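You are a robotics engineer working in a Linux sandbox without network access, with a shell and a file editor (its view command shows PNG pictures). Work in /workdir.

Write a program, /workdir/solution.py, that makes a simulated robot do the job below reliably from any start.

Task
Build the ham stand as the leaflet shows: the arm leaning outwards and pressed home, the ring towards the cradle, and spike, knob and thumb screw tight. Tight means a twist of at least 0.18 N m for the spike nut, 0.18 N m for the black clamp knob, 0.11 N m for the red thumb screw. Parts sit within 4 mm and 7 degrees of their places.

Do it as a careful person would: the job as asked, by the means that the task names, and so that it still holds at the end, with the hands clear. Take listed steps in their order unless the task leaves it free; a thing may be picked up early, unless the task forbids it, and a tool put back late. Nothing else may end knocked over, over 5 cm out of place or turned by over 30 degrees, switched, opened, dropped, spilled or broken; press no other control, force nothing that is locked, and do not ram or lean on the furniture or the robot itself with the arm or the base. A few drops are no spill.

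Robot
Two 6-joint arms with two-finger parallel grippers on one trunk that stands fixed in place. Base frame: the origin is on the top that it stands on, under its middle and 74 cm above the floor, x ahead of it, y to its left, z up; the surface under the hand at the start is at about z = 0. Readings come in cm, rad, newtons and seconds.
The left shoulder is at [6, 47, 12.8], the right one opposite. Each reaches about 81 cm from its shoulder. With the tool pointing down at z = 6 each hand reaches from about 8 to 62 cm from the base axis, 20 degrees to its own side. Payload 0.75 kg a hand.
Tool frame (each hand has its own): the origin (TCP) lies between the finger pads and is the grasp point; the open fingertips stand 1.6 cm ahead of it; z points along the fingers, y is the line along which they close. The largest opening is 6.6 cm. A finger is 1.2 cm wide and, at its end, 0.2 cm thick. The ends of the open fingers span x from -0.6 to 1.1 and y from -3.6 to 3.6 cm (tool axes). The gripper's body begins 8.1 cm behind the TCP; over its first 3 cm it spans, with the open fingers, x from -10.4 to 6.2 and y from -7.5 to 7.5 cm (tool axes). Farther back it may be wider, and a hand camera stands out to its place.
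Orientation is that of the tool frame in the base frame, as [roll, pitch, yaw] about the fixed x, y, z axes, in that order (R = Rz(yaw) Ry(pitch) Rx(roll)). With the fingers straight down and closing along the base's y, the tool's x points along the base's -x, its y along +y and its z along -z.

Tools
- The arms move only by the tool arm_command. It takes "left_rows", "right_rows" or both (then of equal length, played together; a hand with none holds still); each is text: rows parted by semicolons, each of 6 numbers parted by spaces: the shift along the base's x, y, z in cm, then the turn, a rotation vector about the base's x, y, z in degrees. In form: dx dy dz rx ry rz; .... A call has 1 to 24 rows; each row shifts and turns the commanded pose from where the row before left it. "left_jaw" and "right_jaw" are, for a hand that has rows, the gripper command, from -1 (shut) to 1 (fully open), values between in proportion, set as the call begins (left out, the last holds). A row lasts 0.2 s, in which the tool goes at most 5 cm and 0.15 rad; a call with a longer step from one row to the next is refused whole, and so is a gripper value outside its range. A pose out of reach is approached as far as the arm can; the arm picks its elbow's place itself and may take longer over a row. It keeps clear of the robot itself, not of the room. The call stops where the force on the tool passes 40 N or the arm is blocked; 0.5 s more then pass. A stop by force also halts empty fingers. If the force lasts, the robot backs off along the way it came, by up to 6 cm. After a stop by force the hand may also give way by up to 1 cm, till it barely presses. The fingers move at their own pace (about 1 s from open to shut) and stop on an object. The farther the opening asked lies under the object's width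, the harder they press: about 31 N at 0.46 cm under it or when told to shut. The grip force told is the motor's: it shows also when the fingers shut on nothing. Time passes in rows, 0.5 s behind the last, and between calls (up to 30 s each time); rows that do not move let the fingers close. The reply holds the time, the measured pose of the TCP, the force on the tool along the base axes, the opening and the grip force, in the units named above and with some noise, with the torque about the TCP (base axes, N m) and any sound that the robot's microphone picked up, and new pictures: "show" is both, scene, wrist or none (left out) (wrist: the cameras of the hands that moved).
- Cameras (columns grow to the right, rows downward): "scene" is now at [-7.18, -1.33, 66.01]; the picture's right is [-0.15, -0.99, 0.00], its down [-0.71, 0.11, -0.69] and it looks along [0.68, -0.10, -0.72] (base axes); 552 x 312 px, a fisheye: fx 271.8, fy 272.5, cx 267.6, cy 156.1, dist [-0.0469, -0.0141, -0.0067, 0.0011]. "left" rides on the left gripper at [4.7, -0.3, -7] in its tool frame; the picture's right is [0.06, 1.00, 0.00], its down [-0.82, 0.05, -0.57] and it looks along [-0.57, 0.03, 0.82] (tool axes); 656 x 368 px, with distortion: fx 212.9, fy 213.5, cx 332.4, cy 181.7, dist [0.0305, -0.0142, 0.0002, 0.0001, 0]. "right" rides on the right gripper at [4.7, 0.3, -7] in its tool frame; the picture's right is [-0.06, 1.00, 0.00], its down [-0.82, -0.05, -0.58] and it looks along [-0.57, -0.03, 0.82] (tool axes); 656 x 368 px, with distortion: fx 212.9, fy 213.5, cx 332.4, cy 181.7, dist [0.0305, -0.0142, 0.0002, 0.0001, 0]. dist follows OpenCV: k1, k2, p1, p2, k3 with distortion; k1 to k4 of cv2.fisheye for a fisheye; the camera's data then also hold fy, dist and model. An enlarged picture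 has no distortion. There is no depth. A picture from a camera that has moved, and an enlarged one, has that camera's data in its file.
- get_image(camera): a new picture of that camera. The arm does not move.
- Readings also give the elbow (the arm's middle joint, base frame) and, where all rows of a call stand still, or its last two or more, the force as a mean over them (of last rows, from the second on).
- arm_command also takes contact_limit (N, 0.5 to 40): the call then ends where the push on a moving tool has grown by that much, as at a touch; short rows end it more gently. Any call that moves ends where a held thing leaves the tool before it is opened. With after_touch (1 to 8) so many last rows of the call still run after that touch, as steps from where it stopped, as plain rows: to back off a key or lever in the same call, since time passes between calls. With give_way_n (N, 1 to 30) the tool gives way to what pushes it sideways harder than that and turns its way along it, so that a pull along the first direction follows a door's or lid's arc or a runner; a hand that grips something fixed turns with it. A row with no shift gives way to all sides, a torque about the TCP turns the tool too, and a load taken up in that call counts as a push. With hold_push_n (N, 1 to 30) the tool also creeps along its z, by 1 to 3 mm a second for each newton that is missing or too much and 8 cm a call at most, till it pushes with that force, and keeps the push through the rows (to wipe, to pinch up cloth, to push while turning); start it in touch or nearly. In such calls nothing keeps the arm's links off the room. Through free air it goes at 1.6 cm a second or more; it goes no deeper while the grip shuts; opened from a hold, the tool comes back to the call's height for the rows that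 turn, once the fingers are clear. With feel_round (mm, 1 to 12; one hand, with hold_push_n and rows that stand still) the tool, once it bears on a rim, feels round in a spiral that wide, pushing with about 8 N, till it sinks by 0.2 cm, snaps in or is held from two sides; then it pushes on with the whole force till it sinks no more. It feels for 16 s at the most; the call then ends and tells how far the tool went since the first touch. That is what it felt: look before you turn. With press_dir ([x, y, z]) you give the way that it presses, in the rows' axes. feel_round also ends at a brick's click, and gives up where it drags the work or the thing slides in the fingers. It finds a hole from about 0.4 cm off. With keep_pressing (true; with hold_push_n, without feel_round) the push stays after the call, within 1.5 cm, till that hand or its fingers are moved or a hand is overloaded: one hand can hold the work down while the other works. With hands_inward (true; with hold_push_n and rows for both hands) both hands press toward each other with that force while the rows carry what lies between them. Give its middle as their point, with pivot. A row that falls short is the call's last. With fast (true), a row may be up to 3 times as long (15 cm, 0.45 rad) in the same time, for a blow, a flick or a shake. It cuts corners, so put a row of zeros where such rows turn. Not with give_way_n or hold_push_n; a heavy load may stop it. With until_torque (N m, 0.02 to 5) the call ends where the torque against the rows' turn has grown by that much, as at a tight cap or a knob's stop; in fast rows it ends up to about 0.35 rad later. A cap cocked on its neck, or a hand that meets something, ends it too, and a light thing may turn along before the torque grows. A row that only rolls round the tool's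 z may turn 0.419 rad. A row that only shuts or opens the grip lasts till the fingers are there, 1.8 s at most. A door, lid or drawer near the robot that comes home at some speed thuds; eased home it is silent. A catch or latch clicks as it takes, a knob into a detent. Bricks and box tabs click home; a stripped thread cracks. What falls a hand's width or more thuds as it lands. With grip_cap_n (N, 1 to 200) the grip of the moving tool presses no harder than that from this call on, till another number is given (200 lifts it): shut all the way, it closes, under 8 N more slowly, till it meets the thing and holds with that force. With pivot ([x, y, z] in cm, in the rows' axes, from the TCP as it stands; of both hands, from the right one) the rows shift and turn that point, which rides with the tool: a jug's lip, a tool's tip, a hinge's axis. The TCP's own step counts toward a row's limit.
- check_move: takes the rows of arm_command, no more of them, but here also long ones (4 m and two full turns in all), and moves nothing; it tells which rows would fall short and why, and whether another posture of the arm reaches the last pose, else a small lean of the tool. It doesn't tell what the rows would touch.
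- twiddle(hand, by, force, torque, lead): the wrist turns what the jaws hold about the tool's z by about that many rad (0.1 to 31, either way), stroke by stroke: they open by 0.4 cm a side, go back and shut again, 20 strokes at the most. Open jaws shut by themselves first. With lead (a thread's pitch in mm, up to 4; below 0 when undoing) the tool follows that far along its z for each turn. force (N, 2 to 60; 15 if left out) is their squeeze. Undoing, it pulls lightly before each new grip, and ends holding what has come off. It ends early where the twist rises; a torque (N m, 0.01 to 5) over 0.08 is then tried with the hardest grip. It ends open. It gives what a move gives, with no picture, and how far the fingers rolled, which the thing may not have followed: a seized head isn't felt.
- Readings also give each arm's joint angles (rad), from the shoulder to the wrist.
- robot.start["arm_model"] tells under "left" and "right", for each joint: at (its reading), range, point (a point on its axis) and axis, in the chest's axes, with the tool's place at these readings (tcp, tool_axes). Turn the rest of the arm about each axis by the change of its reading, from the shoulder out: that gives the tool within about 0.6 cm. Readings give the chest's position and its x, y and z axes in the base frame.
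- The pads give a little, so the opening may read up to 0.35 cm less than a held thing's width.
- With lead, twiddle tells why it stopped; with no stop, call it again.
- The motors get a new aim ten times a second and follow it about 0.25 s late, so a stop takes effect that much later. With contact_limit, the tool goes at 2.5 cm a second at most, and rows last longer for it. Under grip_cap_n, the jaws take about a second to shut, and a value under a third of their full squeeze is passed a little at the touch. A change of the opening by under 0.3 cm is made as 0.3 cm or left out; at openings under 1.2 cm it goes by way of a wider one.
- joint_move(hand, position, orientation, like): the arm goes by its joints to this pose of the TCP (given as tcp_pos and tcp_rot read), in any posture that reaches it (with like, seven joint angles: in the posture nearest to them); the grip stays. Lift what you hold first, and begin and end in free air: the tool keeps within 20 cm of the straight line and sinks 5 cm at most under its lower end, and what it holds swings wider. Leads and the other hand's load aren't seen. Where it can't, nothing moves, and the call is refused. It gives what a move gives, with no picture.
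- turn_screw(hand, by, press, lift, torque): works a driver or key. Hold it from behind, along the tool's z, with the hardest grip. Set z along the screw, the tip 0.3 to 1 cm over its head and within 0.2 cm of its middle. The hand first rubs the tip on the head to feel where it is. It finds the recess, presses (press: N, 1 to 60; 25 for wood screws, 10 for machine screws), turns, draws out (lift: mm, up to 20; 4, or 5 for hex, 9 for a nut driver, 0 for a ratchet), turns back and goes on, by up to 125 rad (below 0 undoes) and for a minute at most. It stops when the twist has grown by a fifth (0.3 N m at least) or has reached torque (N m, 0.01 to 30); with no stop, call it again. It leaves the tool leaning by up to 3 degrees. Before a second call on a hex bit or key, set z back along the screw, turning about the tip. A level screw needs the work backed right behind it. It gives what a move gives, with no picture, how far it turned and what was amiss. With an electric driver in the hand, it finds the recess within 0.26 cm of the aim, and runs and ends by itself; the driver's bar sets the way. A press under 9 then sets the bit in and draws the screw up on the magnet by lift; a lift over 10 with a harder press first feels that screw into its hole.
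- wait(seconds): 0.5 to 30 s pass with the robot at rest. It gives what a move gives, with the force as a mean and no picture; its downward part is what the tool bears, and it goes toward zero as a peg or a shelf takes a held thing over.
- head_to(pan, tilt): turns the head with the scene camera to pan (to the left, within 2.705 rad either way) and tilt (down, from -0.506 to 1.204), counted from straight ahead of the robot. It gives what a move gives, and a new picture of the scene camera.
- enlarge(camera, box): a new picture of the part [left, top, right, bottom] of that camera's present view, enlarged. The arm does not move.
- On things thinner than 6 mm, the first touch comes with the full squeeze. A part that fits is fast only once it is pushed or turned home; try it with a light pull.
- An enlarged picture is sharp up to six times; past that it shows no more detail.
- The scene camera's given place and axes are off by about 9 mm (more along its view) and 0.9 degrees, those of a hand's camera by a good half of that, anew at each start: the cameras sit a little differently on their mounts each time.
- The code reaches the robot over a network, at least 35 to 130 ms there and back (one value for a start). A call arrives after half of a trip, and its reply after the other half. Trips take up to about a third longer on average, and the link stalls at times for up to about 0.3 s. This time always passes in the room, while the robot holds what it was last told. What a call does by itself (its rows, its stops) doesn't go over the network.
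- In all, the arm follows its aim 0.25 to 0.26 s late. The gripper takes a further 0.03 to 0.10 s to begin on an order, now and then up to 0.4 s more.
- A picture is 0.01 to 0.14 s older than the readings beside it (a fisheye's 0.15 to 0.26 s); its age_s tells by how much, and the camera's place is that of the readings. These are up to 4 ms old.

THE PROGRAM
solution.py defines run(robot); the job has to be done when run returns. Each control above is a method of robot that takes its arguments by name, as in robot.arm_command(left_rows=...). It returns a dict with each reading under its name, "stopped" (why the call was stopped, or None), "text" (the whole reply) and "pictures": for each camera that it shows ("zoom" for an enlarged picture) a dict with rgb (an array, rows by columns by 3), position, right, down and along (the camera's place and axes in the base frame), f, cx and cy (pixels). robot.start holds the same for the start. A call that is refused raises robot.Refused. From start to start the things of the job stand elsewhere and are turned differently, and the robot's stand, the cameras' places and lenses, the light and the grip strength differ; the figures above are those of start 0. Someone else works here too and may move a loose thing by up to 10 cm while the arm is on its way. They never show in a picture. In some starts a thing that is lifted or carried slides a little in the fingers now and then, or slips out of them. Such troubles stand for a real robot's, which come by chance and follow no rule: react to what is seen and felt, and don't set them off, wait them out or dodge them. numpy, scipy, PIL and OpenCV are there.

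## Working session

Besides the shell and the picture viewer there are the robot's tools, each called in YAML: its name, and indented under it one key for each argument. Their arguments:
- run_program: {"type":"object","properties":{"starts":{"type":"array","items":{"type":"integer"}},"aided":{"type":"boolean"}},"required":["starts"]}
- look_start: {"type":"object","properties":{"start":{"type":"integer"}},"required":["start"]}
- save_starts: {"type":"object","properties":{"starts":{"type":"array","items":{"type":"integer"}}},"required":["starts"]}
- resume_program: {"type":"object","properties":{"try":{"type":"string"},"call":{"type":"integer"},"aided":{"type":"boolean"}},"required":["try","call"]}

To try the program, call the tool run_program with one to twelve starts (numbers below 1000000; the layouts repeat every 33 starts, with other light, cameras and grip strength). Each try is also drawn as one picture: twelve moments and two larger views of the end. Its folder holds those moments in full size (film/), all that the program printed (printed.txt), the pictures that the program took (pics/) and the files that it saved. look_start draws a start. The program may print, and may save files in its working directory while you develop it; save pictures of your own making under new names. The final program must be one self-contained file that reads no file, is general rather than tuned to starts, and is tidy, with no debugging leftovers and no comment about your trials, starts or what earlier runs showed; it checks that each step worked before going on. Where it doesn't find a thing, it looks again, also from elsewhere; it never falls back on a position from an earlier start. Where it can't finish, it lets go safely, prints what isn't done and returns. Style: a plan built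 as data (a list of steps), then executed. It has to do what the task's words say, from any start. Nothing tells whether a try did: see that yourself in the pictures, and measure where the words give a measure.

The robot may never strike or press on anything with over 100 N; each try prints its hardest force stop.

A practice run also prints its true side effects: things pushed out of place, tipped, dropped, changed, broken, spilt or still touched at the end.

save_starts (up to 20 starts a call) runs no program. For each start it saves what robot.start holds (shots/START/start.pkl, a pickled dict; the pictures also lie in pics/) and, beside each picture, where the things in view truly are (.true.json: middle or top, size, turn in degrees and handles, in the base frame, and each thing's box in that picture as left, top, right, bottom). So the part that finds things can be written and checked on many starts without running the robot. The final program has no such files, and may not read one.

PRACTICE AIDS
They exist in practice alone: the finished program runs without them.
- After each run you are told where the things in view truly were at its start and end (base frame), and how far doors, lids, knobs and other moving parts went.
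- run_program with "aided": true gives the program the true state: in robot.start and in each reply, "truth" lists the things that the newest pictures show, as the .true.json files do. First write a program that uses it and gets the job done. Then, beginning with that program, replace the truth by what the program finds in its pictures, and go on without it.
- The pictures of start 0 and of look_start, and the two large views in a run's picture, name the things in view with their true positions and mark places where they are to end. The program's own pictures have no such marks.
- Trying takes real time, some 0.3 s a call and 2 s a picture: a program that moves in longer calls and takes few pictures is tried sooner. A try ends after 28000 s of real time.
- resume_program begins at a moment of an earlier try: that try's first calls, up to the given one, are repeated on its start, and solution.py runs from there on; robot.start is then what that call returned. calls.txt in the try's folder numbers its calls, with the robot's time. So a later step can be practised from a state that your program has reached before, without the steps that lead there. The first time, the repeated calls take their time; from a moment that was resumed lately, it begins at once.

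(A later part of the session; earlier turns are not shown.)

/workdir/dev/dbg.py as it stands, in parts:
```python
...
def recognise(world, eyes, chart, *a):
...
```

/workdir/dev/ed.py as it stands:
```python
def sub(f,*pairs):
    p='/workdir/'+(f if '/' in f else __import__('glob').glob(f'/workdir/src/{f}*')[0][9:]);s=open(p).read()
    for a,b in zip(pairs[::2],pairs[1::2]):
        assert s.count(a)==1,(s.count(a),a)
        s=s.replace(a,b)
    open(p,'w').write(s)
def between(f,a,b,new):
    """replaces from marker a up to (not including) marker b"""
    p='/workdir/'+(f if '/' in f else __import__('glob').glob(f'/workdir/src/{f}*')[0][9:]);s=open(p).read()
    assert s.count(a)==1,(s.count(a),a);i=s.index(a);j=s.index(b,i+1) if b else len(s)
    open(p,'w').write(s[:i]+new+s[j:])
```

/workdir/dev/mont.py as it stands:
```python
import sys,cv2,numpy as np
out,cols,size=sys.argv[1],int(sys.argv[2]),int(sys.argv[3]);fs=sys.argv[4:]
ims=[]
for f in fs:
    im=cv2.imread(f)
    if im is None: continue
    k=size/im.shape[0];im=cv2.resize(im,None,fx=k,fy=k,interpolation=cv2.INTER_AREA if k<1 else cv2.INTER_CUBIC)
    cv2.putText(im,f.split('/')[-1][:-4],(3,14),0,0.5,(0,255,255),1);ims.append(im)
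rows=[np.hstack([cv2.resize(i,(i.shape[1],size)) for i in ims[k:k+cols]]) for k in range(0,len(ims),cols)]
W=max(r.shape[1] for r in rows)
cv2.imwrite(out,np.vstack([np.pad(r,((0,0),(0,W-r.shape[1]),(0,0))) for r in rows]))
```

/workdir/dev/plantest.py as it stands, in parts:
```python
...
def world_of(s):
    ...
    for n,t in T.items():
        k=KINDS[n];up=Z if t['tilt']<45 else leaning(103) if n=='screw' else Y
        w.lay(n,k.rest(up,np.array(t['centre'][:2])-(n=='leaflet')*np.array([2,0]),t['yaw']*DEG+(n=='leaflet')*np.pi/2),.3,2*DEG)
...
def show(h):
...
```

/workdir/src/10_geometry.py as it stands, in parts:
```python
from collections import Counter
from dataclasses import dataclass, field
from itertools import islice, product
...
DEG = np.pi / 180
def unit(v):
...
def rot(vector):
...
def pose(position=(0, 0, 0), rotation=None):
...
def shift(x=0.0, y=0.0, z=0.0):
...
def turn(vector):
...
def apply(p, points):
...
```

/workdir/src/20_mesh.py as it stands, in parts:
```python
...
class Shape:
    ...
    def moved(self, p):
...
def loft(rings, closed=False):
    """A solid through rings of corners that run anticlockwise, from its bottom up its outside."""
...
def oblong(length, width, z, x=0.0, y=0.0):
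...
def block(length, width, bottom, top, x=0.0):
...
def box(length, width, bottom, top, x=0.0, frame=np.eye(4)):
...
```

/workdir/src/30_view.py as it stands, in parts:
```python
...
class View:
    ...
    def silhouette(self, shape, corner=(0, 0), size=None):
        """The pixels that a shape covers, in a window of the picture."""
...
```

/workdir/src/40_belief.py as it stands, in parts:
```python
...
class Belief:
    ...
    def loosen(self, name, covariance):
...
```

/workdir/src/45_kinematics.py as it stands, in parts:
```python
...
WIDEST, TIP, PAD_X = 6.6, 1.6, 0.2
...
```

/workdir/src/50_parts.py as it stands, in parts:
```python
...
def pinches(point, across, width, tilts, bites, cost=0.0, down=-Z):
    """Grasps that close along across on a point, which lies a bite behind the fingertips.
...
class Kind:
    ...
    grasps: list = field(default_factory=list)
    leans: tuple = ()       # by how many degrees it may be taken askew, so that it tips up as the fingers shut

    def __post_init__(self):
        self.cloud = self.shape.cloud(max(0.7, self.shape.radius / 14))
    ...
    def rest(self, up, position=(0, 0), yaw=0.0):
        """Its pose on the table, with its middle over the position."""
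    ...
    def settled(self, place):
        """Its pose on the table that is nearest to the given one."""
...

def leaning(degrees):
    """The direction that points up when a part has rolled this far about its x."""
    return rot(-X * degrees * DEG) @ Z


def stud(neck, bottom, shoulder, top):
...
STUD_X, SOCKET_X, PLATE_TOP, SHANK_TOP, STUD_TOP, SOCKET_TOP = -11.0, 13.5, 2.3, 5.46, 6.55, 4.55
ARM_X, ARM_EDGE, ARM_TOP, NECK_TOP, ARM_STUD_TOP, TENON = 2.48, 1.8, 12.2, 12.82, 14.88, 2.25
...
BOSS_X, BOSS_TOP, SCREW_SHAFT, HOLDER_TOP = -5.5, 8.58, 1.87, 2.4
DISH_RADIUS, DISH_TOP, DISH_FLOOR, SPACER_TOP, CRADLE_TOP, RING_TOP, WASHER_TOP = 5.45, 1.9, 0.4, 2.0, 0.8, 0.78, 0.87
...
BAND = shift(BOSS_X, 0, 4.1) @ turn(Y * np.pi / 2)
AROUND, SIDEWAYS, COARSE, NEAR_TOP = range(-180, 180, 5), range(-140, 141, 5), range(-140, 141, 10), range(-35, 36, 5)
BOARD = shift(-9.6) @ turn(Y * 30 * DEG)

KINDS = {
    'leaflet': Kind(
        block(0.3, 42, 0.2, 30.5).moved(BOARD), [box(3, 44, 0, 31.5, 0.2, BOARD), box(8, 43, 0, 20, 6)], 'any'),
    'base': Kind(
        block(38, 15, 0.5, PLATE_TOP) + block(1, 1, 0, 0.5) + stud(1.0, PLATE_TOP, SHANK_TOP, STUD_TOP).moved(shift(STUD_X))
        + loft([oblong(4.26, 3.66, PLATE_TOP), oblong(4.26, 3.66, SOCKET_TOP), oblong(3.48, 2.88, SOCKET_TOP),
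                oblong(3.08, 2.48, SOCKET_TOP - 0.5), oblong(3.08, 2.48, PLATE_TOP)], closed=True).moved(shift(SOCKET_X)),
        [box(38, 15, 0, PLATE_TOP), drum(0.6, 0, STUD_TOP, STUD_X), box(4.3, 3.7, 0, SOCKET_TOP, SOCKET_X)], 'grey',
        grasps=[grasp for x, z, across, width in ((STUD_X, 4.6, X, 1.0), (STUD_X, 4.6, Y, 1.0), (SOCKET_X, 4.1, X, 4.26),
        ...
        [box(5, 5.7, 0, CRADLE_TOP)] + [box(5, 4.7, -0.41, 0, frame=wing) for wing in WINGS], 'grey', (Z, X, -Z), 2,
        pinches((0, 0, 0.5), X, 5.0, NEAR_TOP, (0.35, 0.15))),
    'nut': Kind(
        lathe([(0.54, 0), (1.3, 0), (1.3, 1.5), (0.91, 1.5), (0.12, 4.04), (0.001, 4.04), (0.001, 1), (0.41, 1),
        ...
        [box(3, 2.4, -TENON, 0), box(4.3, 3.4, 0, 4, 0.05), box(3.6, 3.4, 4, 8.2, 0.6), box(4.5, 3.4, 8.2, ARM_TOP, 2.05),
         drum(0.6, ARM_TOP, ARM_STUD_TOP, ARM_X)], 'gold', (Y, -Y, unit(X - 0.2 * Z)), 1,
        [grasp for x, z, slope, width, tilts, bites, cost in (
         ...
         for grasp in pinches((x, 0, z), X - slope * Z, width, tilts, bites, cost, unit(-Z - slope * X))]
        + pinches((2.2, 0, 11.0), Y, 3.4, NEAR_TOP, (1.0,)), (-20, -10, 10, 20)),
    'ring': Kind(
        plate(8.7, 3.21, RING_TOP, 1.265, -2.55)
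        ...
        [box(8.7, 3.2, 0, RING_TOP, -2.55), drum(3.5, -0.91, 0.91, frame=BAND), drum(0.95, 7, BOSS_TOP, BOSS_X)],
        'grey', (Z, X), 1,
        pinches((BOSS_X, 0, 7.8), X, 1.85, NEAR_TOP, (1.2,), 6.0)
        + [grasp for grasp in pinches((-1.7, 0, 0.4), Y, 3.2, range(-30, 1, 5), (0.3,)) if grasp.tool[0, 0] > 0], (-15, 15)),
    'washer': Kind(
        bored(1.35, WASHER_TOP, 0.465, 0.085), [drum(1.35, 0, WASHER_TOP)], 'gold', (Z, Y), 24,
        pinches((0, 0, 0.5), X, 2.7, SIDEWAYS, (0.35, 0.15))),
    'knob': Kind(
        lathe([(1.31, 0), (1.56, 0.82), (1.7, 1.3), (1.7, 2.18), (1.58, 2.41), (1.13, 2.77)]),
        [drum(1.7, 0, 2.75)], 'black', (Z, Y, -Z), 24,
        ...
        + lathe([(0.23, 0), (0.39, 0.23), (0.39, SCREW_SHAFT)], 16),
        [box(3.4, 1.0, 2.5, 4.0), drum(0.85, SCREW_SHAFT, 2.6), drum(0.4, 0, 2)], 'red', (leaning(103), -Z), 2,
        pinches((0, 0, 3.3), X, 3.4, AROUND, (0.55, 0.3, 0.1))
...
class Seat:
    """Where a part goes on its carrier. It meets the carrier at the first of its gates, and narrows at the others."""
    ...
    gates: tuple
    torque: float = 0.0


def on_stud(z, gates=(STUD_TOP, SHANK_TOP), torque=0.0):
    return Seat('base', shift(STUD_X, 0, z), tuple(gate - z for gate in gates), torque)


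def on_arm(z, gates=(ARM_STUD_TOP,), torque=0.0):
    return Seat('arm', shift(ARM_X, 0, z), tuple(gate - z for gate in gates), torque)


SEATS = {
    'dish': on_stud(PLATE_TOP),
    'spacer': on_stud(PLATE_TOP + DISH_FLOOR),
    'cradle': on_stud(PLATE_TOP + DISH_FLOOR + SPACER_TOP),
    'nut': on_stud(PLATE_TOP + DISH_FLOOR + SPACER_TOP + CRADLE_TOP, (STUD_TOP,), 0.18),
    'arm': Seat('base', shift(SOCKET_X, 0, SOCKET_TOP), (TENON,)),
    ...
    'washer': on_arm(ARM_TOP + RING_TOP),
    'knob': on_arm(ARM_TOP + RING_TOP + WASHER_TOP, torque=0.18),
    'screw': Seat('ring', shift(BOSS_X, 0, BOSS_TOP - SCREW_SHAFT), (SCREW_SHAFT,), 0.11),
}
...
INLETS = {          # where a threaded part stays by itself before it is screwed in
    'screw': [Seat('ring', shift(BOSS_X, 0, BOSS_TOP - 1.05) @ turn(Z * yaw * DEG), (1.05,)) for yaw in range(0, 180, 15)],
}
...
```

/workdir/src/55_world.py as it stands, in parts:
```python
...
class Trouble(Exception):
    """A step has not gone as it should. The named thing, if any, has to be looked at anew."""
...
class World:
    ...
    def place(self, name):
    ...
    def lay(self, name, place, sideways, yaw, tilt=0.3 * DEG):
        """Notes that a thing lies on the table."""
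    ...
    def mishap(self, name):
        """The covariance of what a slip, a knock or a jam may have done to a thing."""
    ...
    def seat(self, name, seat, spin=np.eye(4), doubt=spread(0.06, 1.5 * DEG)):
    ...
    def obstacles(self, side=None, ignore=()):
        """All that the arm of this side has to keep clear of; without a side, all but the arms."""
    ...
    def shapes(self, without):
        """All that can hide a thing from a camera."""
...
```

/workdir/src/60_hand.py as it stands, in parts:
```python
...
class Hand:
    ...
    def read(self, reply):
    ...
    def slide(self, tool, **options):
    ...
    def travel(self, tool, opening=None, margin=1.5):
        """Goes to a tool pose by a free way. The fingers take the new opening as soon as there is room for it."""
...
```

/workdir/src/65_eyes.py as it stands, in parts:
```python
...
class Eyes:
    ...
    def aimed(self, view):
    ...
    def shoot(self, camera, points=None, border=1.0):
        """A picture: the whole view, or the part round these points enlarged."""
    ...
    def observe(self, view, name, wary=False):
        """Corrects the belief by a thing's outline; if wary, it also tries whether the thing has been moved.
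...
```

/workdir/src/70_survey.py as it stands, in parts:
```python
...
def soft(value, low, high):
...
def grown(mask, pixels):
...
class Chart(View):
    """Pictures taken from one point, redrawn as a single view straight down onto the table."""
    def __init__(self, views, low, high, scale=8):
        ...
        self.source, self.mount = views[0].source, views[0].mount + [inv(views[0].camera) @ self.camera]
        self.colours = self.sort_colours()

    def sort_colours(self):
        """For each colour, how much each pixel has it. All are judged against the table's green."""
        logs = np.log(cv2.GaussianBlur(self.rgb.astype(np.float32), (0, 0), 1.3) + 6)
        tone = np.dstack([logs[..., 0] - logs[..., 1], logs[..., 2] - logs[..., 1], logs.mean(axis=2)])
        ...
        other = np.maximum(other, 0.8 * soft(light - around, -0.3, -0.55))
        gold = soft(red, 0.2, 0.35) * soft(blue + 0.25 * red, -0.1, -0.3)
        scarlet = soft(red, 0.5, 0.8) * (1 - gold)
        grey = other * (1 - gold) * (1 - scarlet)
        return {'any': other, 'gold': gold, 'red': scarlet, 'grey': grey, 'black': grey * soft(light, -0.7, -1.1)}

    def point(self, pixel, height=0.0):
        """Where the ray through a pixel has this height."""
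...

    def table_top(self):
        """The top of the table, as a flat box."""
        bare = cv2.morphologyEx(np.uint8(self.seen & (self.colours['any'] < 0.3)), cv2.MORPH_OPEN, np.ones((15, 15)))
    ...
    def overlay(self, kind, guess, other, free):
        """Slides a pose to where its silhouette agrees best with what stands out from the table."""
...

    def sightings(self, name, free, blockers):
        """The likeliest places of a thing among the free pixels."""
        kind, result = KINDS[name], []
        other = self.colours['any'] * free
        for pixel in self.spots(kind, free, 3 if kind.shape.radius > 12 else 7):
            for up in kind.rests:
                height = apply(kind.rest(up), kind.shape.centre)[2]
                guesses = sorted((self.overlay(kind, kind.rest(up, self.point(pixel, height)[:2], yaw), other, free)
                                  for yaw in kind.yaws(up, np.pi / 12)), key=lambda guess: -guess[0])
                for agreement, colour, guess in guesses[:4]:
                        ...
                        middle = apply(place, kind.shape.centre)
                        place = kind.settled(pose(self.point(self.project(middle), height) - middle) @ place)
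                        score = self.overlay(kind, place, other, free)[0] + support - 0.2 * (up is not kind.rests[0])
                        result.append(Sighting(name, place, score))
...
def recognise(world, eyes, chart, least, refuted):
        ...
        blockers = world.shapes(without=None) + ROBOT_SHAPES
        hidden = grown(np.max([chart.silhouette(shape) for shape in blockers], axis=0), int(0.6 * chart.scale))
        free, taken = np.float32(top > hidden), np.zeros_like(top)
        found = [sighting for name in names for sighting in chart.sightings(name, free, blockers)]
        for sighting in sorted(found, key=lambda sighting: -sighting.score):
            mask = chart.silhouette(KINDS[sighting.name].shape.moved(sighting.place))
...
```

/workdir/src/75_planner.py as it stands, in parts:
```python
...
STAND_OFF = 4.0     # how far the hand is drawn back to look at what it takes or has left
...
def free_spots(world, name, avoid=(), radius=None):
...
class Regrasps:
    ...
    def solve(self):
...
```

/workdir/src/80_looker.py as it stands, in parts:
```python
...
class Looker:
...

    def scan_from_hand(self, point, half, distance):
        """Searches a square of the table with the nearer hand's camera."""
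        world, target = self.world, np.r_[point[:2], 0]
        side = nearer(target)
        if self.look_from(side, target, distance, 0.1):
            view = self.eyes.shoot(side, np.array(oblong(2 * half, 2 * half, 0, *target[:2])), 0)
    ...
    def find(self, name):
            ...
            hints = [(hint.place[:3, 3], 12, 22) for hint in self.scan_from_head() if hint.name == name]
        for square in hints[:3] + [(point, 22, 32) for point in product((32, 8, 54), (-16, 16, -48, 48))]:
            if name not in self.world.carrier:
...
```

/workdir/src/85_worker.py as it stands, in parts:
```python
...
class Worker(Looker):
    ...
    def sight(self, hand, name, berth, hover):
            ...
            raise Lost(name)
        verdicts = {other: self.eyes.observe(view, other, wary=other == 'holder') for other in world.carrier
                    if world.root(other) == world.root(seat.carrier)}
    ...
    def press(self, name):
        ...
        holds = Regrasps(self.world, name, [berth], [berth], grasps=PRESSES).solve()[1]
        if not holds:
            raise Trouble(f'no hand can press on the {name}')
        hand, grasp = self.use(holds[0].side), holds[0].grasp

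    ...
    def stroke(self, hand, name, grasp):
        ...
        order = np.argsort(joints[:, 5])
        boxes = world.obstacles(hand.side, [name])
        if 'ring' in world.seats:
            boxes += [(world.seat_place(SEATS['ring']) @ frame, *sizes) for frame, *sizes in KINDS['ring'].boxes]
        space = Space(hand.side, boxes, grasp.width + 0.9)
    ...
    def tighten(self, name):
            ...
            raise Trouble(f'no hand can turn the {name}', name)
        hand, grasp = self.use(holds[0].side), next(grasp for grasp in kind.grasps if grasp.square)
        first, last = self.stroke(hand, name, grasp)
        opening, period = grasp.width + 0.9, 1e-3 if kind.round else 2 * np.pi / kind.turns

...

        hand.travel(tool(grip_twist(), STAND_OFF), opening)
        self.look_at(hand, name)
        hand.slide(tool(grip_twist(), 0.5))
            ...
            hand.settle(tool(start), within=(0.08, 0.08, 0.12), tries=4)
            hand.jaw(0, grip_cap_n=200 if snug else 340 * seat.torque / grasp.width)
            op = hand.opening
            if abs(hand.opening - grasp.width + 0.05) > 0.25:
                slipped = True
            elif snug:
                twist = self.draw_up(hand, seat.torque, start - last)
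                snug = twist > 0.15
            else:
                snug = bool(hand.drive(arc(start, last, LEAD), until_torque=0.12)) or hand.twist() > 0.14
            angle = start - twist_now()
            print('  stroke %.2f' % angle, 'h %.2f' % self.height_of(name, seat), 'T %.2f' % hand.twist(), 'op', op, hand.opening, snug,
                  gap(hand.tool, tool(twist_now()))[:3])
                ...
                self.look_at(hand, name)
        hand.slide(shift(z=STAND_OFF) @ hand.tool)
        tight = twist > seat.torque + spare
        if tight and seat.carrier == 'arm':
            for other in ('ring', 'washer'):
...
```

```bash
cd /workdir; cat src/30_view.py; sed -n 1,60p src/20_mesh.py
```

```text
# ---------------------------------------------------------------- pictures

class View:
    """A picture with its lens. `camera` is the camera's pose (x right, y down, z along)."""

    def __init__(self, picture, camera=None):
        self.rgb = picture['rgb']
        self.height, self.width = self.rgb.shape[:2]
        self.focal = np.array([picture['f'], picture.get('fy', picture['f'])])
        self.middle = np.array([picture['cx'], picture['cy']])
        self.fisheye = picture.get('model') == 'fisheye'
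        self.dist = np.array(picture.get('dist', np.zeros(5)), float)
        axes = np.c_[picture['right'], picture['down'], picture['along']]
        self.told = pose(picture['position'], Rotation.from_matrix(axes).as_matrix())
        self.camera = self.told if camera is None else camera
        self.smooth = cv2.GaussianBlur(self.rgb.astype(np.float32), (0, 0), 0.8)

    @property
    def eye(self):
        return self.camera[:3, 3]

    def project(self, points):
        local = apply(inv(self.camera), points)
        flat = local[..., :2] / np.maximum(local[..., 2:], 0.05)
        r2 = np.sum(flat ** 2, axis=-1, keepdims=True)
        k = self.dist
        if self.fisheye:
            r = np.sqrt(r2) + 1e-12
            t = np.arctan(r)
            flat = flat / r * t * (1 + k[0] * t ** 2 + k[1] * t ** 4 + k[2] * t ** 6 + k[3] * t ** 8)
        elif k.any():
            r2 = np.minimum(r2, 3.6)
            tangential = np.array([k[3], k[2]])
            flat = flat * (1 + k[0] * r2 + k[1] * r2 ** 2 + k[4] * r2 ** 3
                           + 2 * (flat @ tangential)[..., None]) + r2 * tangential
        return flat * self.focal + self.middle

    def inside(self, pixels, margin=0):
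        return np.all((pixels >= margin) & (pixels <= np.array([self.width, self.height]) - 1 - margin), axis=-1)

    def sample(self, pixels, image=None):
        image = self.smooth if image is None else image
        return cv2.remap(image, pixels.astype(np.float32), None, cv2.INTER_LINEAR, borderMode=cv2.BORDER_REPLICATE)

    def outline(self, shape, place, blockers=(), count=350):
        """Points along the shape's visible edges, in its own frame, and the edges' directions."""
        eye = apply(inv(place), self.eye)
        facing = np.sum(shape.normals * unit(eye - shape.edges.mean(axis=1))[:, None], axis=2)
        rim = facing[:, 0] * facing[:, 1] < 0
        edges = shape.edges[rim | shape.sharp & (facing.max(axis=1) > 0)]
        ends = np.clip(self.project(apply(place, edges)), -self.width / 2, 1.5 * self.width)
        run = np.r_[0, np.cumsum(np.linalg.norm(ends[:, 1] - ends[:, 0], axis=1) + 1e-6)]
        marks = np.arange(0.5, run[-1], max(2.0, run[-1] / count))
        index = np.searchsorted(run, marks) - 1
        share = ((marks - run[index]) / np.diff(run)[index])[:, None]
        points = edges[index, 0] * (1 - share) + edges[index, 1] * share
        along = unit(edges[index, 1] - edges[index, 0])
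        world = apply(place, points)
        seen = self.inside(self.project(world), 3) & (apply(inv(self.camera), world)[:, 2] > 1)
        seen[seen] = ~shape.hides(eye, points[seen])
        for blocker in blockers:
            seen[seen] = ~blocker.hides(self.eye, world[seen])
        return points[seen], along[seen]

    def silhouette(self, shape, corner=(0, 0), size=None):
        """The pixels that a shape covers, in a window of the picture."""
        mask = np.zeros(size or (self.height, self.width), np.uint8)
        triangles = shape.triangles[apply(inv(self.camera), shape.triangles)[..., 2].min(axis=1) > 2]
        for triangle in np.round(16 * (self.project(triangles) - corner)).astype(np.int32):
            cv2.fillConvexPoly(mask, triangle, 1, shift=4)
        return mask

    def across(self, place, points, along):
        """The pixels of edge points and the normals of the edges there."""
        pixels = self.project(apply(place, points))
        tangent = unit(self.project(apply(place, points + 0.01 * along)) - pixels)
        return pixels, tangent[:, ::-1] * [-1, 1]

    def edges_near(self, pixels, normals, reach):
        """Along each normal: the offsets of the picture's edges, and how clear each is (0 to 1)."""
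        steps = np.arange(-reach - 2, reach + 3)
        line = pixels[:, None] + steps[None, :, None] * normals[:, None]
        aside = normals[:, None, ::-1] * [-1.5, 1.5]
        colour = (self.sample(line) + self.sample(line + aside) + self.sample(line - aside)) / 3
        slope = np.linalg.norm(colour[:, 2:] - colour[:, :-2], axis=2)
        before, here, after = slope[:, :-2], slope[:, 1:-1], slope[:, 2:]
        peak = (here > before) & (here >= after) & self.inside(line[:, 2:-2], 1)
        offsets = steps[2:-2] + np.where(peak, (after - before) / np.maximum(2 * (2 * here - before - after), 1e-6), 0)
        contrast = here / (colour[:, 2:-2].mean(axis=2) + 40)
        return offsets, peak * contrast ** 2 / (contrast ** 2 + 0.12 ** 2)


def spread(position, angle, frame=None):
    """The covariance of a twist, from its deviations along and about the axes of a frame."""
    axes = np.kron(np.eye(2), np.eye(3) if frame is None else frame[:3, :3])
    deviation = np.r_[np.broadcast_to(position, 3), np.broadcast_to(angle, 3)]
    return axes @ np.diag(deviation ** 2) @ axes.T


def fit(shape, prior, covariance, views, start=None, blockers=(), reach=8.0):
    """Pulls the shape's edges onto those in the views.

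    Returns the pose, its covariance and the share of the outline that lies on an edge."""
    place = prior if start is None else start
    stiffness = np.linalg.inv(covariance)
    normal_matrix, support = stiffness, 0.0
    for width in np.r_[np.geomspace(reach, 1.0, 7), 1.0, 0.8]:
        outlines = [view.outline(shape, place, blockers) for view in views]
        for _ in range(2):
            normal_matrix, pull = stiffness.copy(), stiffness @ gap(prior, place)
            backed = [np.zeros(1)]
            for view, (points, along) in zip(views, outlines):
                if len(points) < 5:
                    continue
                pixels, normals = view.across(place, points, along)
                offsets, clear = view.edges_near(pixels, normals, int(2.5 * width) + 1)
                weight = clear * np.exp(-0.5 * (offsets / width) ** 2)
                backed.append((clear * (np.abs(offsets) < 1.5)).max(axis=1))
                weight = weight / (weight.sum(axis=1, keepdims=True) + 0.2)
                world = apply(place, points)
                slope = np.stack([np.sum((view.project(world + 0.01 * axis) - pixels) * normals, axis=1) / 0.01
                                  for axis in (X, Y, Z)], axis=1)
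                jacobian = np.c_[slope, np.cross(world - place[:3, 3], slope)]
                trust = 0.25 / width ** 2
                normal_matrix += trust * (jacobian.T * weight.sum(axis=1)) @ jacobian
                pull += trust * jacobian.T @ (weight * offsets).sum(axis=1)
            place = nudge(place, np.linalg.solve(normal_matrix, pull))
            support = np.concatenate(backed).mean()
    return place, np.linalg.inv(normal_matrix), support


def seek(shape, guesses, view, radius, blockers=(), keep=3):
    """Slides each guessed pose across the picture by up to radius; returns the best matches."""
    distance = np.linalg.norm(apply(guesses[0], shape.centre) - view.eye)
    scale = min(1.0, max(28 / shape.radius, 5.0) * distance / view.focal[0])
    small = cv2.GaussianBlur(cv2.resize(view.smooth, None, fx=scale, fy=scale, interpolation=cv2.INTER_AREA),
                             (0, 0), 0.6)
    dx, dy = (cv2.Sobel(small, cv2.CV_32F, *order) / 4 for order in ((1, 0), (0, 1)))
    slopes = np.array([np.linalg.norm(dx * np.cos(a) + dy * np.sin(a), axis=2) for a in np.arange(8) * np.pi / 8])
    contrast = np.maximum(slopes - 1.5 * np.roll(slopes, 4, 0), 0) / (small.mean(axis=2) + 40)
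    maps = np.array([cv2.GaussianBlur(cv2.dilate(m, np.ones((3, 3))), (0, 0), 1.0)
                     for m in contrast ** 2 / (contrast ** 2 + 0.15 ** 2)])
    span = int(radius / distance * view.focal[0] * scale) + 1
    windows = np.lib.stride_tricks.sliding_window_view(
        np.pad(maps, ((0, 0), (span, span), (span, span)), constant_values=0.15), (2 * span + 1,) * 2, (1, 2))
    steps = np.arange(-span, span + 1)
    far = np.hypot(*np.meshgrid(steps, steps)) / span
    found = []
    for guess in guesses:
        points, along = view.outline(shape, guess, blockers, count=260)
        if len(points) < 12:
            continue
        pixels, normals = view.across(guess, points, along)
        bins = np.round(np.arctan2(normals[:, 1], normals[:, 0]) * 8 / np.pi).astype(int) % 8
        columns, rows = np.clip(np.round((pixels + 0.5) * scale - 0.5), 0, np.array(small.shape[1::-1]) - 1).astype(int).T
        score = windows[bins, rows, columns].mean(axis=0) - 0.05 * far ** 2
        row, column = np.unravel_index(score.argmax(), score.shape)
        middle = points.mean(axis=0)
        ray = apply(inv(view.camera) @ guess, middle)
        moved = ray + np.r_[steps[[column, row]] / scale / view.focal * ray[2], 0]
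        moved *= np.linalg.norm(ray) / np.linalg.norm(moved)
        found.append((score.max(), view.camera @ pose(rotation=swing(ray, moved)) @ inv(view.camera) @ guess))
    return [place for _, place in sorted(found, key=lambda item: -item[0])[:keep]]


# ---------------------------------------------------------------- shapes

class Shape:
    """Triangles, and the edges between them with the normals of both faces."""

    def __init__(self, triangles, edges, normals):
        self.triangles, self.edges, self.normals = triangles, edges, normals
        self.sharp = np.sum(normals[:, 0] * normals[:, 1], axis=1) < np.cos(35 * DEG)
        self.points = edges[:, 0]
        self.centre = (self.points.min(0) + self.points.max(0)) / 2
        self.radius = np.linalg.norm(self.points - self.centre, axis=1).max()

    def moved(self, p):
        return Shape(apply(p, self.triangles), apply(p, self.edges), self.normals @ p[:3, :3].T)

    def __add__(self, other):
        return Shape(np.r_[self.triangles, other.triangles], np.r_[self.edges, other.edges],
                     np.r_[self.normals, other.normals])

    def cloud(self, spacing):
        """Points all over the surface, about this far apart."""
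        points = []
        for a, b, c in self.triangles:
            count = int(max(np.linalg.norm([b - a, c - a, c - b], axis=1)) / spacing * 1.5) + 1
            u, v = np.array([(i, j) for i in range(count + 1) for j in range(count + 1 - i)]).T / count
            points.append(a + np.outer(u, b - a) + np.outer(v, c - a))
        points = np.vstack([self.points] + points)
        return points[np.unique(np.round(points / spacing), axis=0, return_index=True)[1]]

    def hides(self, eye, points, margin=0.06):
        """For each point, whether this shape lies between it and the eye."""
        rays, length = unit(points - eye), np.linalg.norm(points - eye, axis=1)
        near = np.linalg.norm(np.cross(self.centre - eye, rays), axis=1) < self.radius
        a, b, c = (self.triangles - eye).transpose(1, 0, 2)
        normal = np.cross(b - a, c - a)
        depth = np.sum(normal * a, axis=1)
        front = depth < -1e-9
        a, b, c, normal, depth = a[front], b[front], c[front], normal[front], depth[front]
        hit = rays[near] @ normal.T * (length[near, None] - margin) < depth
        for u, v in ((a, b), (b, c), (c, a)):
            hit &= rays[near] @ unit(np.cross(u, v)).T < 1e-6
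        near[near] = hit.any(axis=1)
        return near


def loft(rings, closed=False):
    """A solid through rings of corners that run anticlockwise, from its bottom up its outside."""
    rings = np.array(rings, float)
    if not closed:
        ends = rings[[0, -1]].mean(axis=1, keepdims=True) + 0 * rings[[0, -1]]
        rings = np.r_[ends[:1], rings, ends[1:]]
    a, d = (rings, np.roll(rings, -1, 0)) if closed else (rings[:-1], rings[1:])
    b, c = np.roll(a, -1, 1), np.roll(d, -1, 1)
    normal = unit(np.cross(c - a, d - b))
    edges = np.r_[np.stack([a, b], 2), np.stack([a, d], 2)].reshape(-1, 2, 3)
    normals = np.r_[np.stack([normal, np.roll(normal, 1, 0)], 2),
                    np.stack([normal, np.roll(normal, 1, 1)], 2)].reshape(-1, 2, 3)
    keep = np.linalg.norm(edges[:, 0] - edges[:, 1], axis=1) > 1e-6
    keep &= np.sum(normals[:, 0] * normals[:, 1], axis=1) < 1 - 1e-6
```

```bash
cd /workdir && ls runs/031_start53 | grep -c . ; ls runs/031_start53/v0{39,41,45}.jpg runs/031_start53/v030.jpg; python dev/mont.py tmp/m.png 3 400 runs/031_start53/v039.jpg runs/031_start53/v045.jpg runs/031_start53/v049.jpg
```

```text
361
runs/031_start53/v030.jpg
runs/031_start53/v039.jpg
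runs/031_start53/v041.jpg
runs/031_start53/v045.jpg
```

View /workdir/tmp/m.png

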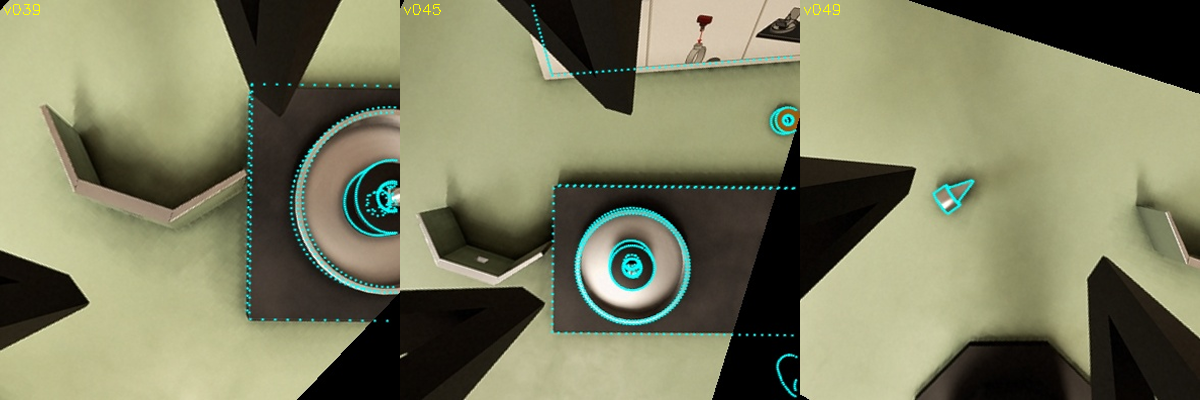

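```bash
cd /workdir && cat > /tmp/e.py <<'EOF'
exec(open('/workdir/dev/ed.py').read())
# ---- parts
sub('50', '''    leans: tuple = ()       # by how many degrees it may be taken askew, so that it tips up as the fingers shut
''', '''    leans: tuple = ()       # by how many degrees it may be taken askew, so that it tips up as the fingers shut
    topples: tuple = ()     # its directions that may point up when it is let go, so that it falls upright
''', '''def leaning(degrees):
    """The direction that points up when a part has rolled this far about its x."""
    return rot(-X * degrees * DEG) @ Z
''', '''def rolled(axis, *degrees):
    """The directions that point up when a part has rolled this far about one of its axes."""
    return tuple(rot(-axis * angle * DEG) @ Z for angle in degrees)
''', "(leaning(103), -Z)", "rolled(X, 103, 180)",
'''BOARD = shift(-9.6) @ turn(Y * 30 * DEG)
''', '''BOARD = shift(-9.6) @ turn(Y * 30 * DEG)
FITTINGS = stud(1.0, PLATE_TOP, SHANK_TOP, STUD_TOP).moved(shift(STUD_X)) + loft(
    [oblong(4.26, 3.66, PLATE_TOP), oblong(4.26, 3.66, SOCKET_TOP), oblong(3.48, 2.88, SOCKET_TOP),
     oblong(3.08, 2.48, SOCKET_TOP - 0.5), oblong(3.08, 2.48, PLATE_TOP)], closed=True).moved(shift(SOCKET_X))
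''', '''        pinches((0, 0, 0.5), X, 5.0, NEAR_TOP, (0.35, 0.15))),
''', '''        pinches((0, 0, 0.5), X, 5.0, NEAR_TOP, (0.35, 0.15)) + pinches((0, 0, 0.4), X, 5.0, range(125, 181, 5), (0.8,))
        + pinches((2.0, 0, 0.4), Z, CRADLE_TOP, range(-30, 31, 10), (0.7,), down=-X),
        topples=rolled(Y, 45) + rolled(X, 90)),
''', "'gold', (Y, -Y, unit(X - 0.2 * Z)), 1,", "'gold', (Y, -Y) + rolled(Y, -101, 80), 1,",
'''        + pinches((2.2, 0, 11.0), Y, 3.4, NEAR_TOP, (1.0,)), (-20, -10, 10, 20)),
''', '''        + pinches((2.2, 0, 11.0), Y, 3.4, NEAR_TOP, (1.0,)) + pinches((0.87, 0, 6.8), Y, 3.4, COARSE, (0.9,), 2),
        (-20, -10, 10, 20)),
''', "'grey', (Z, X), 1,", "'grey', rolled(X, 0, 59, -59, 129, -129) + rolled(Y, -93, 126), 1,",
''' if grasp.tool[0, 0] > 0], (-15, 15)),
''', ''' if grasp.tool[0, 0] > 0]
        + [grasp for way in rolled(X, *range(-90, 91, 15)) if way @ Z < 0.9
           for grasp in pinches(apply(BAND, 0 * Z) + 3.3 * way, X, 1.81, (0,), (0.9,), 9, -way)]
        + pinches((1.2, 0, 0.4), Z, RING_TOP, range(-30, 31, 10), (0.7,), 9, -X)
        + pinches((-5.8, 0, 0.2), Y, 3.2, range(-130, -84, 5), (0.6,), 9), (-15, 15), rolled(Y, -35, 55)),
''', '''    torque: float = 0.0


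def on_stud(z, gates=(STUD_TOP, SHANK_TOP), torque=0.0):
    return Seat('base', shift(STUD_X, 0, z), tuple(gate - z for gate in gates), torque)


def on_arm(z, gates=(ARM_STUD_TOP,), torque=0.0):
    return Seat('arm', shift(ARM_X, 0, z), tuple(gate - z for gate in gates), torque)
''', '''    torque: float = 0.0     # for a thread: the twist that makes it tight
    squeeze: float = 0.0    # and a grip that slips before it can strip


def on_stud(z, gates=(STUD_TOP, SHANK_TOP), **thread):
    return Seat('base', shift(STUD_X, 0, z), tuple(gate - z for gate in gates), **thread)


def on_arm(z, gates=(ARM_STUD_TOP,), **thread):
    return Seat('arm', shift(ARM_X, 0, z), tuple(gate - z for gate in gates), **thread)
''', "(STUD_TOP,), 0.18),", "(STUD_TOP,), torque=0.18, squeeze=40),", "WASHER_TOP, torque=0.18),", "WASHER_TOP, torque=0.18, squeeze=18),",
"(SCREW_SHAFT,), 0.11),", "(SCREW_SHAFT,), torque=0.11, squeeze=11),")
between('50', "        block(38, 15, 0.5, PLATE_TOP) + block(1, 1, 0, 0.5)", "        [box(38, 15, 0, PLATE_TOP), drum", "        block(38, 15, 0.5, PLATE_TOP) + block(1, 1, 0, 0.5) + FITTINGS,\n")
sub('dev/plantest.py', 'leaning(103)', 'k.rests[0]')
# ---- planner
sub('75', '''    if not holds:
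        raise Trouble(f'no hand can bring the {name} to its place', name)
''', '''    topples = [] if holds else table_berths(world, name, kind.topples, avoid)
    if topples:
        holds = Regrasps(world, name, starts, topples, table_berths(world, name, [as_it_lies], avoid)).solve()[1]
    if not holds:
        raise Trouble(f'no hand can bring the {name} to its place', name)
''')
# ---- survey
sub('70', '''        self.colours = self.sort_colours()

    def sort_colours(self):
        """For each colour, how much each pixel has it. All are judged against the table's green."""
''', '''        self.sort_colours(np.zeros_like(self.seen))

    def sort_colours(self, slate):
        """Notes how much each pixel has of each colour, as it stands out from the green table or the base's slate."""
''', '''        gold = soft(red''', '''        if slate.any():
            other[slate] = soft(np.abs(tone[slate] - np.median(tone[slate], axis=0)).max(axis=1), 0.25, 0.5)
        gold = soft(red''', "        return {'any': other,", "        self.slate = slate\n        self.colours = {'any': other,",
'''            for up in kind.rests:
                height = apply(kind.rest(up), kind.shape.centre)[2]
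                guesses = sorted((self.overlay(kind, kind.rest(up, self.point(pixel, height)[:2], yaw), other, free)
''', '''            floor = shift(z=PLATE_TOP * self.slate[int(pixel[1]) - 1, int(pixel[0]) - 1])
            for up in kind.rests:
                height = apply(floor @ kind.rest(up), kind.shape.centre)[2]
                guesses = sorted((self.overlay(kind, floor @ kind.rest(up, self.point(pixel, height)[:2], yaw), other, free)
''', "place = kind.settled(pose(self.point", "place = floor @ kind.settled(pose(self.point", "support - 0.2 * (up is not", "support - doubt * (up is not",
'''    def sightings(self, name, free, blockers):
        """The likeliest places of a thing among the free pixels."""
''', '''    def sightings(self, name, free, blockers, doubt):
        """The likeliest places of a thing among the free pixels. The doubt counts against its rarer ways to lie."""
''', '''        hidden = grown(np.max([chart.silhouette(shape) for shape in blockers], axis=0), int(0.6 * chart.scale))
        free, taken = np.float32(top > hidden), np.zeros_like(top)
        found = [sighting for name in names for sighting in chart.sightings(name, free, blockers)]
''', '''        strayed, slate = names[0] in world.last_seen, np.zeros_like(chart.seen)
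        if strayed and 'base' in world.carrier:
            slate = chart.silhouette(block(37.4, 14.4, PLATE_TOP - 0.01, PLATE_TOP).moved(world.place('base'))) * chart.seen
            slate = slate > chart.behind(world.shapes(without='base') + [FITTINGS.moved(world.place('base'))])
        chart.sort_colours(slate)
        free, taken = np.float32(slate | (top > chart.behind(blockers))), np.zeros_like(top)
        found = [sighting for name in names for sighting in chart.sightings(name, free, blockers, 0.08 if strayed else 0.2)]
''', '''    def table_top(self):
''', '''    def behind(self, shapes):
        """The pixels that these shapes cover or nearly cover."""
        return grown(np.max([self.silhouette(shape) for shape in shapes], axis=0), int(0.6 * self.scale))

    def table_top(self):
''')
# ---- looker
sub('80', '''    def scan_from_hand(self, point, half, distance):
        """Searches a square of the table with the nearer hand's camera."""
''', '''    def scan_from_hand(self, point, half, distance, leniency=0.0):
        """Searches a square of the table with the nearer hand's camera. Returns the sightings that are in doubt."""
''')
between('80', "        if self.look_from(side, target, distance, 0.1):", "        for square in hints", '''        if not self.look_from(side, target, distance, 0.1):
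            return []
        view = self.eyes.shoot(side, np.array(oblong(2 * half, 2 * half, 0, *target[:2])), 0)
        for name, carrier in world.carrier.items():
            if carrier is None and np.abs(apply(world.place(name), KINDS[name].hull) - target).max(axis=1).min() < half - 2:
                self.eyes.observe(view, name, wary=True)
        chart = Chart([self.eyes.aimed(view)], target[:2] - half, target[:2] + half, 200 // half)
        return recognise(world, self.eyes, chart, self.least - leniency, self.refuted)

    def find(self, name):
        """Looks for a thing where it was last seen, then from the head, then all over the table from the hands."""
        last, hints = self.world.last_seen.get(name), []
        if last is not None:
            hints += self.scan_from_hand(last, 14, 27)
            self.refuted += [(name, last)] * (name not in [hint.name for hint in hints])
        if name not in self.world.carrier:
            hints += self.scan_from_head()
        hints = [(hint.place[:3, 3], 12, 22, 0.1) for hint in sorted(hints, key=lambda hint: -hint.score) if hint.name == name]
''')
# ---- worker
sub('85', "wary=other == 'holder') for other in world.carrier", "wary=carrier is None) for other, carrier in world.carrier.items()",
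'''        boxes = world.obstacles(hand.side, [name])
        if 'ring' in world.seats:
''', '''        boxes = world.obstacles(hand.side, [name, 'cradle'])
        if 'ring' in world.seats:
''', '''        hand, grasp = self.use(holds[0].side), next(grasp for grasp in kind.grasps if grasp.square)
''', '''        hand, grasp = self.use(holds[0].side), next(grasp for grasp in kind.grasps if grasp.square)
        grasp = replace(grasp, tool=grasp.tool @ shift(-PAD_X * kind.round))
''', "grip_cap_n=200 if snug else 340 * seat.torque / grasp.width", "grip_cap_n=200 if snug else seat.squeeze", "until_torque=0.12", "until_torque=0.1",
'''        hand.slide(shift(z=STAND_OFF) @ hand.tool)
        tight =''', '''        hand.slide(shift(z=STAND_OFF) @ hand.tool)
        self.belief.loosen('base', 0.02 * world.mishap('base'))
        tight =''')
sub('10', "dataclass, field", "dataclass, field, replace")
EOF
python /tmp/e.py; grep -n "slipped\|snug" src/85_worker.py
```

```text
323:        turned, unseen, snug, spare, twist = 0.0, 0.0, False, 0.09, 0.0
325:            start, slipped, twist = grip_twist(), False, 0.0
327:            hand.jaw(0, grip_cap_n=200 if snug else seat.squeeze)
330:                slipped = True
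331:            elif snug:
333:                snug = twist > 0.15
335:                snug = bool(hand.drive(arc(start, last, LEAD), until_torque=0.1)) or hand.twist() > 0.14
337:            print('  stroke %.2f' % angle, 'h %.2f' % self.height_of(name, seat), 'T %.2f' % hand.twist(), 'op', op, hand.opening, snug,
348:            if unseen > 12 or snug or slipped:
```

```bash
cd /workdir && cat > /tmp/e.py <<'EOF'
exec(open('/workdir/dev/ed.py').read())
sub('85', "start, slipped, twist = grip_twist(), False, 0.0", "start, twist = grip_twist(), 0.0",
'''            if abs(hand.opening - grasp.width + 0.05) > 0.25:
                slipped = True
            elif snug:
''', '''            if holding() and snug:
''', '''            else:
                snug = bool(''', '''            elif holding():
                snug = bool(''', '''            angle = start - twist_now()
''', '''            angle, slipped = start - twist_now(), not holding()
            self.belief.loosen('base', 0.3 * slipped * world.mishap('base'))
''', '''        hand.travel(tool(grip_twist(), STAND_OFF), opening)
''', '''        def holding():
            return abs(hand.opening - grasp.width + 0.05) < 0.25

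        hand.travel(tool(grip_twist(), STAND_OFF), opening)
''')
EOF
python /tmp/e.py; cat > dev/resttest.py <<'EOF'
import sys; args=sys.argv[1:]; sys.argv=['x','d']
exec(open('/workdir/dev/plantest.py').read())
rng=np.random.default_rng(int(args[0]))
for name in args[1:]:
    k=KINDS[name]
    for up in k.rests[1:]:
        for s in rng.choice([2,6,8,13,28,16,1],2):
            w=world_of(s)
            for n,seat in SEATS.items():
                if n==name: break
                w.seat(n,seat)
            w.lay(name,k.rest(up,free_spots(w,name)[0],rng.uniform(0,6.3)),.1,.02);t0=time.time()
            try:
                H=plan_holds(w,name,[seat_berth(w,seat)]+[seat_berth(w,x,2) for x in INLETS.get(name,[])]);r=' '.join(show(h) for h in H)+' w%.1f'%H[0].grasp.width+('' if H[-1].berth.seat else ' TOPPLE %s'%H[-1].berth.place[2,:3].round(1))
            except Trouble as e: r='FAIL'
            print(name,up.round(1),s,r,'%.0fs'%(time.time()-t0),flush=True)
EOF
export OMP_NUM_THREADS=1 OPENBLAS_NUM_THREADS=1; (timeout 570 python dev/resttest.py 0 cradle ring > tmp/pt0.txt 2>&1 & timeout 570 python dev/resttest.py 0 arm spacer washer knob screw > tmp/pt1.txt 2>&1; wait); cat tmp/pt0.txt tmp/pt1.txt | sed 's/  */ /g'
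```

```text
cradle [1. 0. 0.] 16 l(50,52 t10) l(50,55 t46) w0.8 TOPPLE [-0.7 0. 0.7] 2s
cradle [1. 0. 0.] 28 l(24,30 t0) l(27,28 t45) w0.8 TOPPLE [-0.7 0. 0.7] 2s
cradle [-0. -0. -1.] 2 l(35,50 t50) l(35,52 t40) w5.0 TOPPLE [0. 1. 0.] 2s
cradle [-0. -0. -1.] 2 l(34,51 t50) l(35,52 t40) w5.0 TOPPLE [0. 1. 0.] 2s
ring [0. 0.9 0.5] 13 r(7,-21 t54) r(a 31,-15 t5) w1.9 1s
ring [0. 0.9 0.5] 28 r(30,-42 t49) r(a 21,-13 t10) w1.9 0s
ring [ 0. -0.9 0.5] 13 r(12,-20 t29) r(a 31,-15 t30) w1.9 0s
ring [ 0. -0.9 0.5] 1 r(25,-51 t29) r(a 36,-25 t30) w1.9 0s
ring [ 0. 0.8 -0.6] 8 r(26,-54 t69) r(30,-54 t60) r(29,-51 t0) r(a 26,-10 t0) w1.8 1s
ring [ 0. 0.8 -0.6] 1 r(30,-59 t67) r(31,-52 t67) r(22,-54 t69) r(30,-54 t60) r(29,-51 t0) r(a 36,-25 t0) w0.8 1s
ring [ 0. -0.8 -0.6] 16 r(22,-20 t39) r(38,-39 t39) r(38,-40 t69) r(39,8 t60) l(39,12 t0) l(a 26,18 t0) w1.8 1s
ring [ 0. -0.8 -0.6] 6 r(20,-24 t39) r(21,-21 t39) r(22,-21 t69) r(41,0 t60) l(41,4 t5) l(a 26,19 t5) w1.8 1s
ring [ 1. 0. -0.1] 2 r(26,-43 t30) r(14,27 t67) l(5,31 t69) l(a 30,15 t60) w0.8 3s
ring [ 1. 0. -0.1] 8 r(32,-50 t30) r(35,-50 t67) r(44,-52 t69) r(a 22,-10 t60) w0.8 4s
ring [-0.8 0. -0.6] 2 r(31,-43 t4) r(17,21 t66) l(20,28 t69) l(a 30,15 t60) w3.2 4s
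ring [-0.8 0. -0.6] 2 r(31,-43 t4) r(17,21 t66) l(20,28 t69) l(a 30,15 t60) w3.2 4s
arm [-0. -1. -0.] 16 r(37,-42 t15) r(10,-19 t15) l(10,-19 t40) l(b 28,21 t51) w3.0 2s
arm [-0. -1. -0.] 28 l(40,27 t5) l(40,7 t5) r(40,7 t35) r(b 20,-17 t56) w3.0 1s
arm [ 1. 0. -0.2] 2 l(10,-21 t31) l(b 32,20 t70) w3.4 1s
arm [ 1. 0. -0.2] 2 r(9,-22 t1) r(8,-21 t1) l(8,-21 t51) l(b 33,20 t50) w3.4 1s
arm [-1. 0. 0.2] 13 l(44,27 t30) l(b 31,-19 t50) w3.4 0s
arm [-1. 0. 0.2] 28 l(39,26 t40) l(b 20,-17 t40) w3.4 0s
spacer [0. 1. 0.] 13 l(31,36 t50) l(b 32,6 t40) w4.2 6s
spacer [0. 1. 0.] 1 l(50,25 t47) l(b 36,-3 t45) w4.2 3s
washer [0. 1. 0.] 8 r(12,-24 t33) r(a 26,-17 t60) w2.7 3s
washer [0. 1. 0.] 1 r(22,-32 t33) r(a 36,-32 t60) w2.7 4s
knob [0. 1. 0.] 16 r(40,2 t10) r(40,2 t18) r(40,1 t50) r(12,20 t40) l(12,20 t0) l(a 27,23 t0) w3.4 5s
knob [0. 1. 0.] 6 r(26,-31 t50) r(12,16 t40) l(12,16 t0) l(a 26,24 t0) w3.4 3s
knob [-0. -0. -1.] 2 FAIL 1s
knob [-0. -0. -1.] 8 FAIL 1s
screw [ 0. 0. -1.] 2 r(23,-24 t40) r(24,-24 t37) r(22,-23 t43) r(r 33,14 t60) w3.4 1s
screw [ 0. 0. -1.] 2 r(23,-23 t50) r(24,-23 t27) r(23,-22 t43) r(r 33,14 t60) w3.4 1s
```

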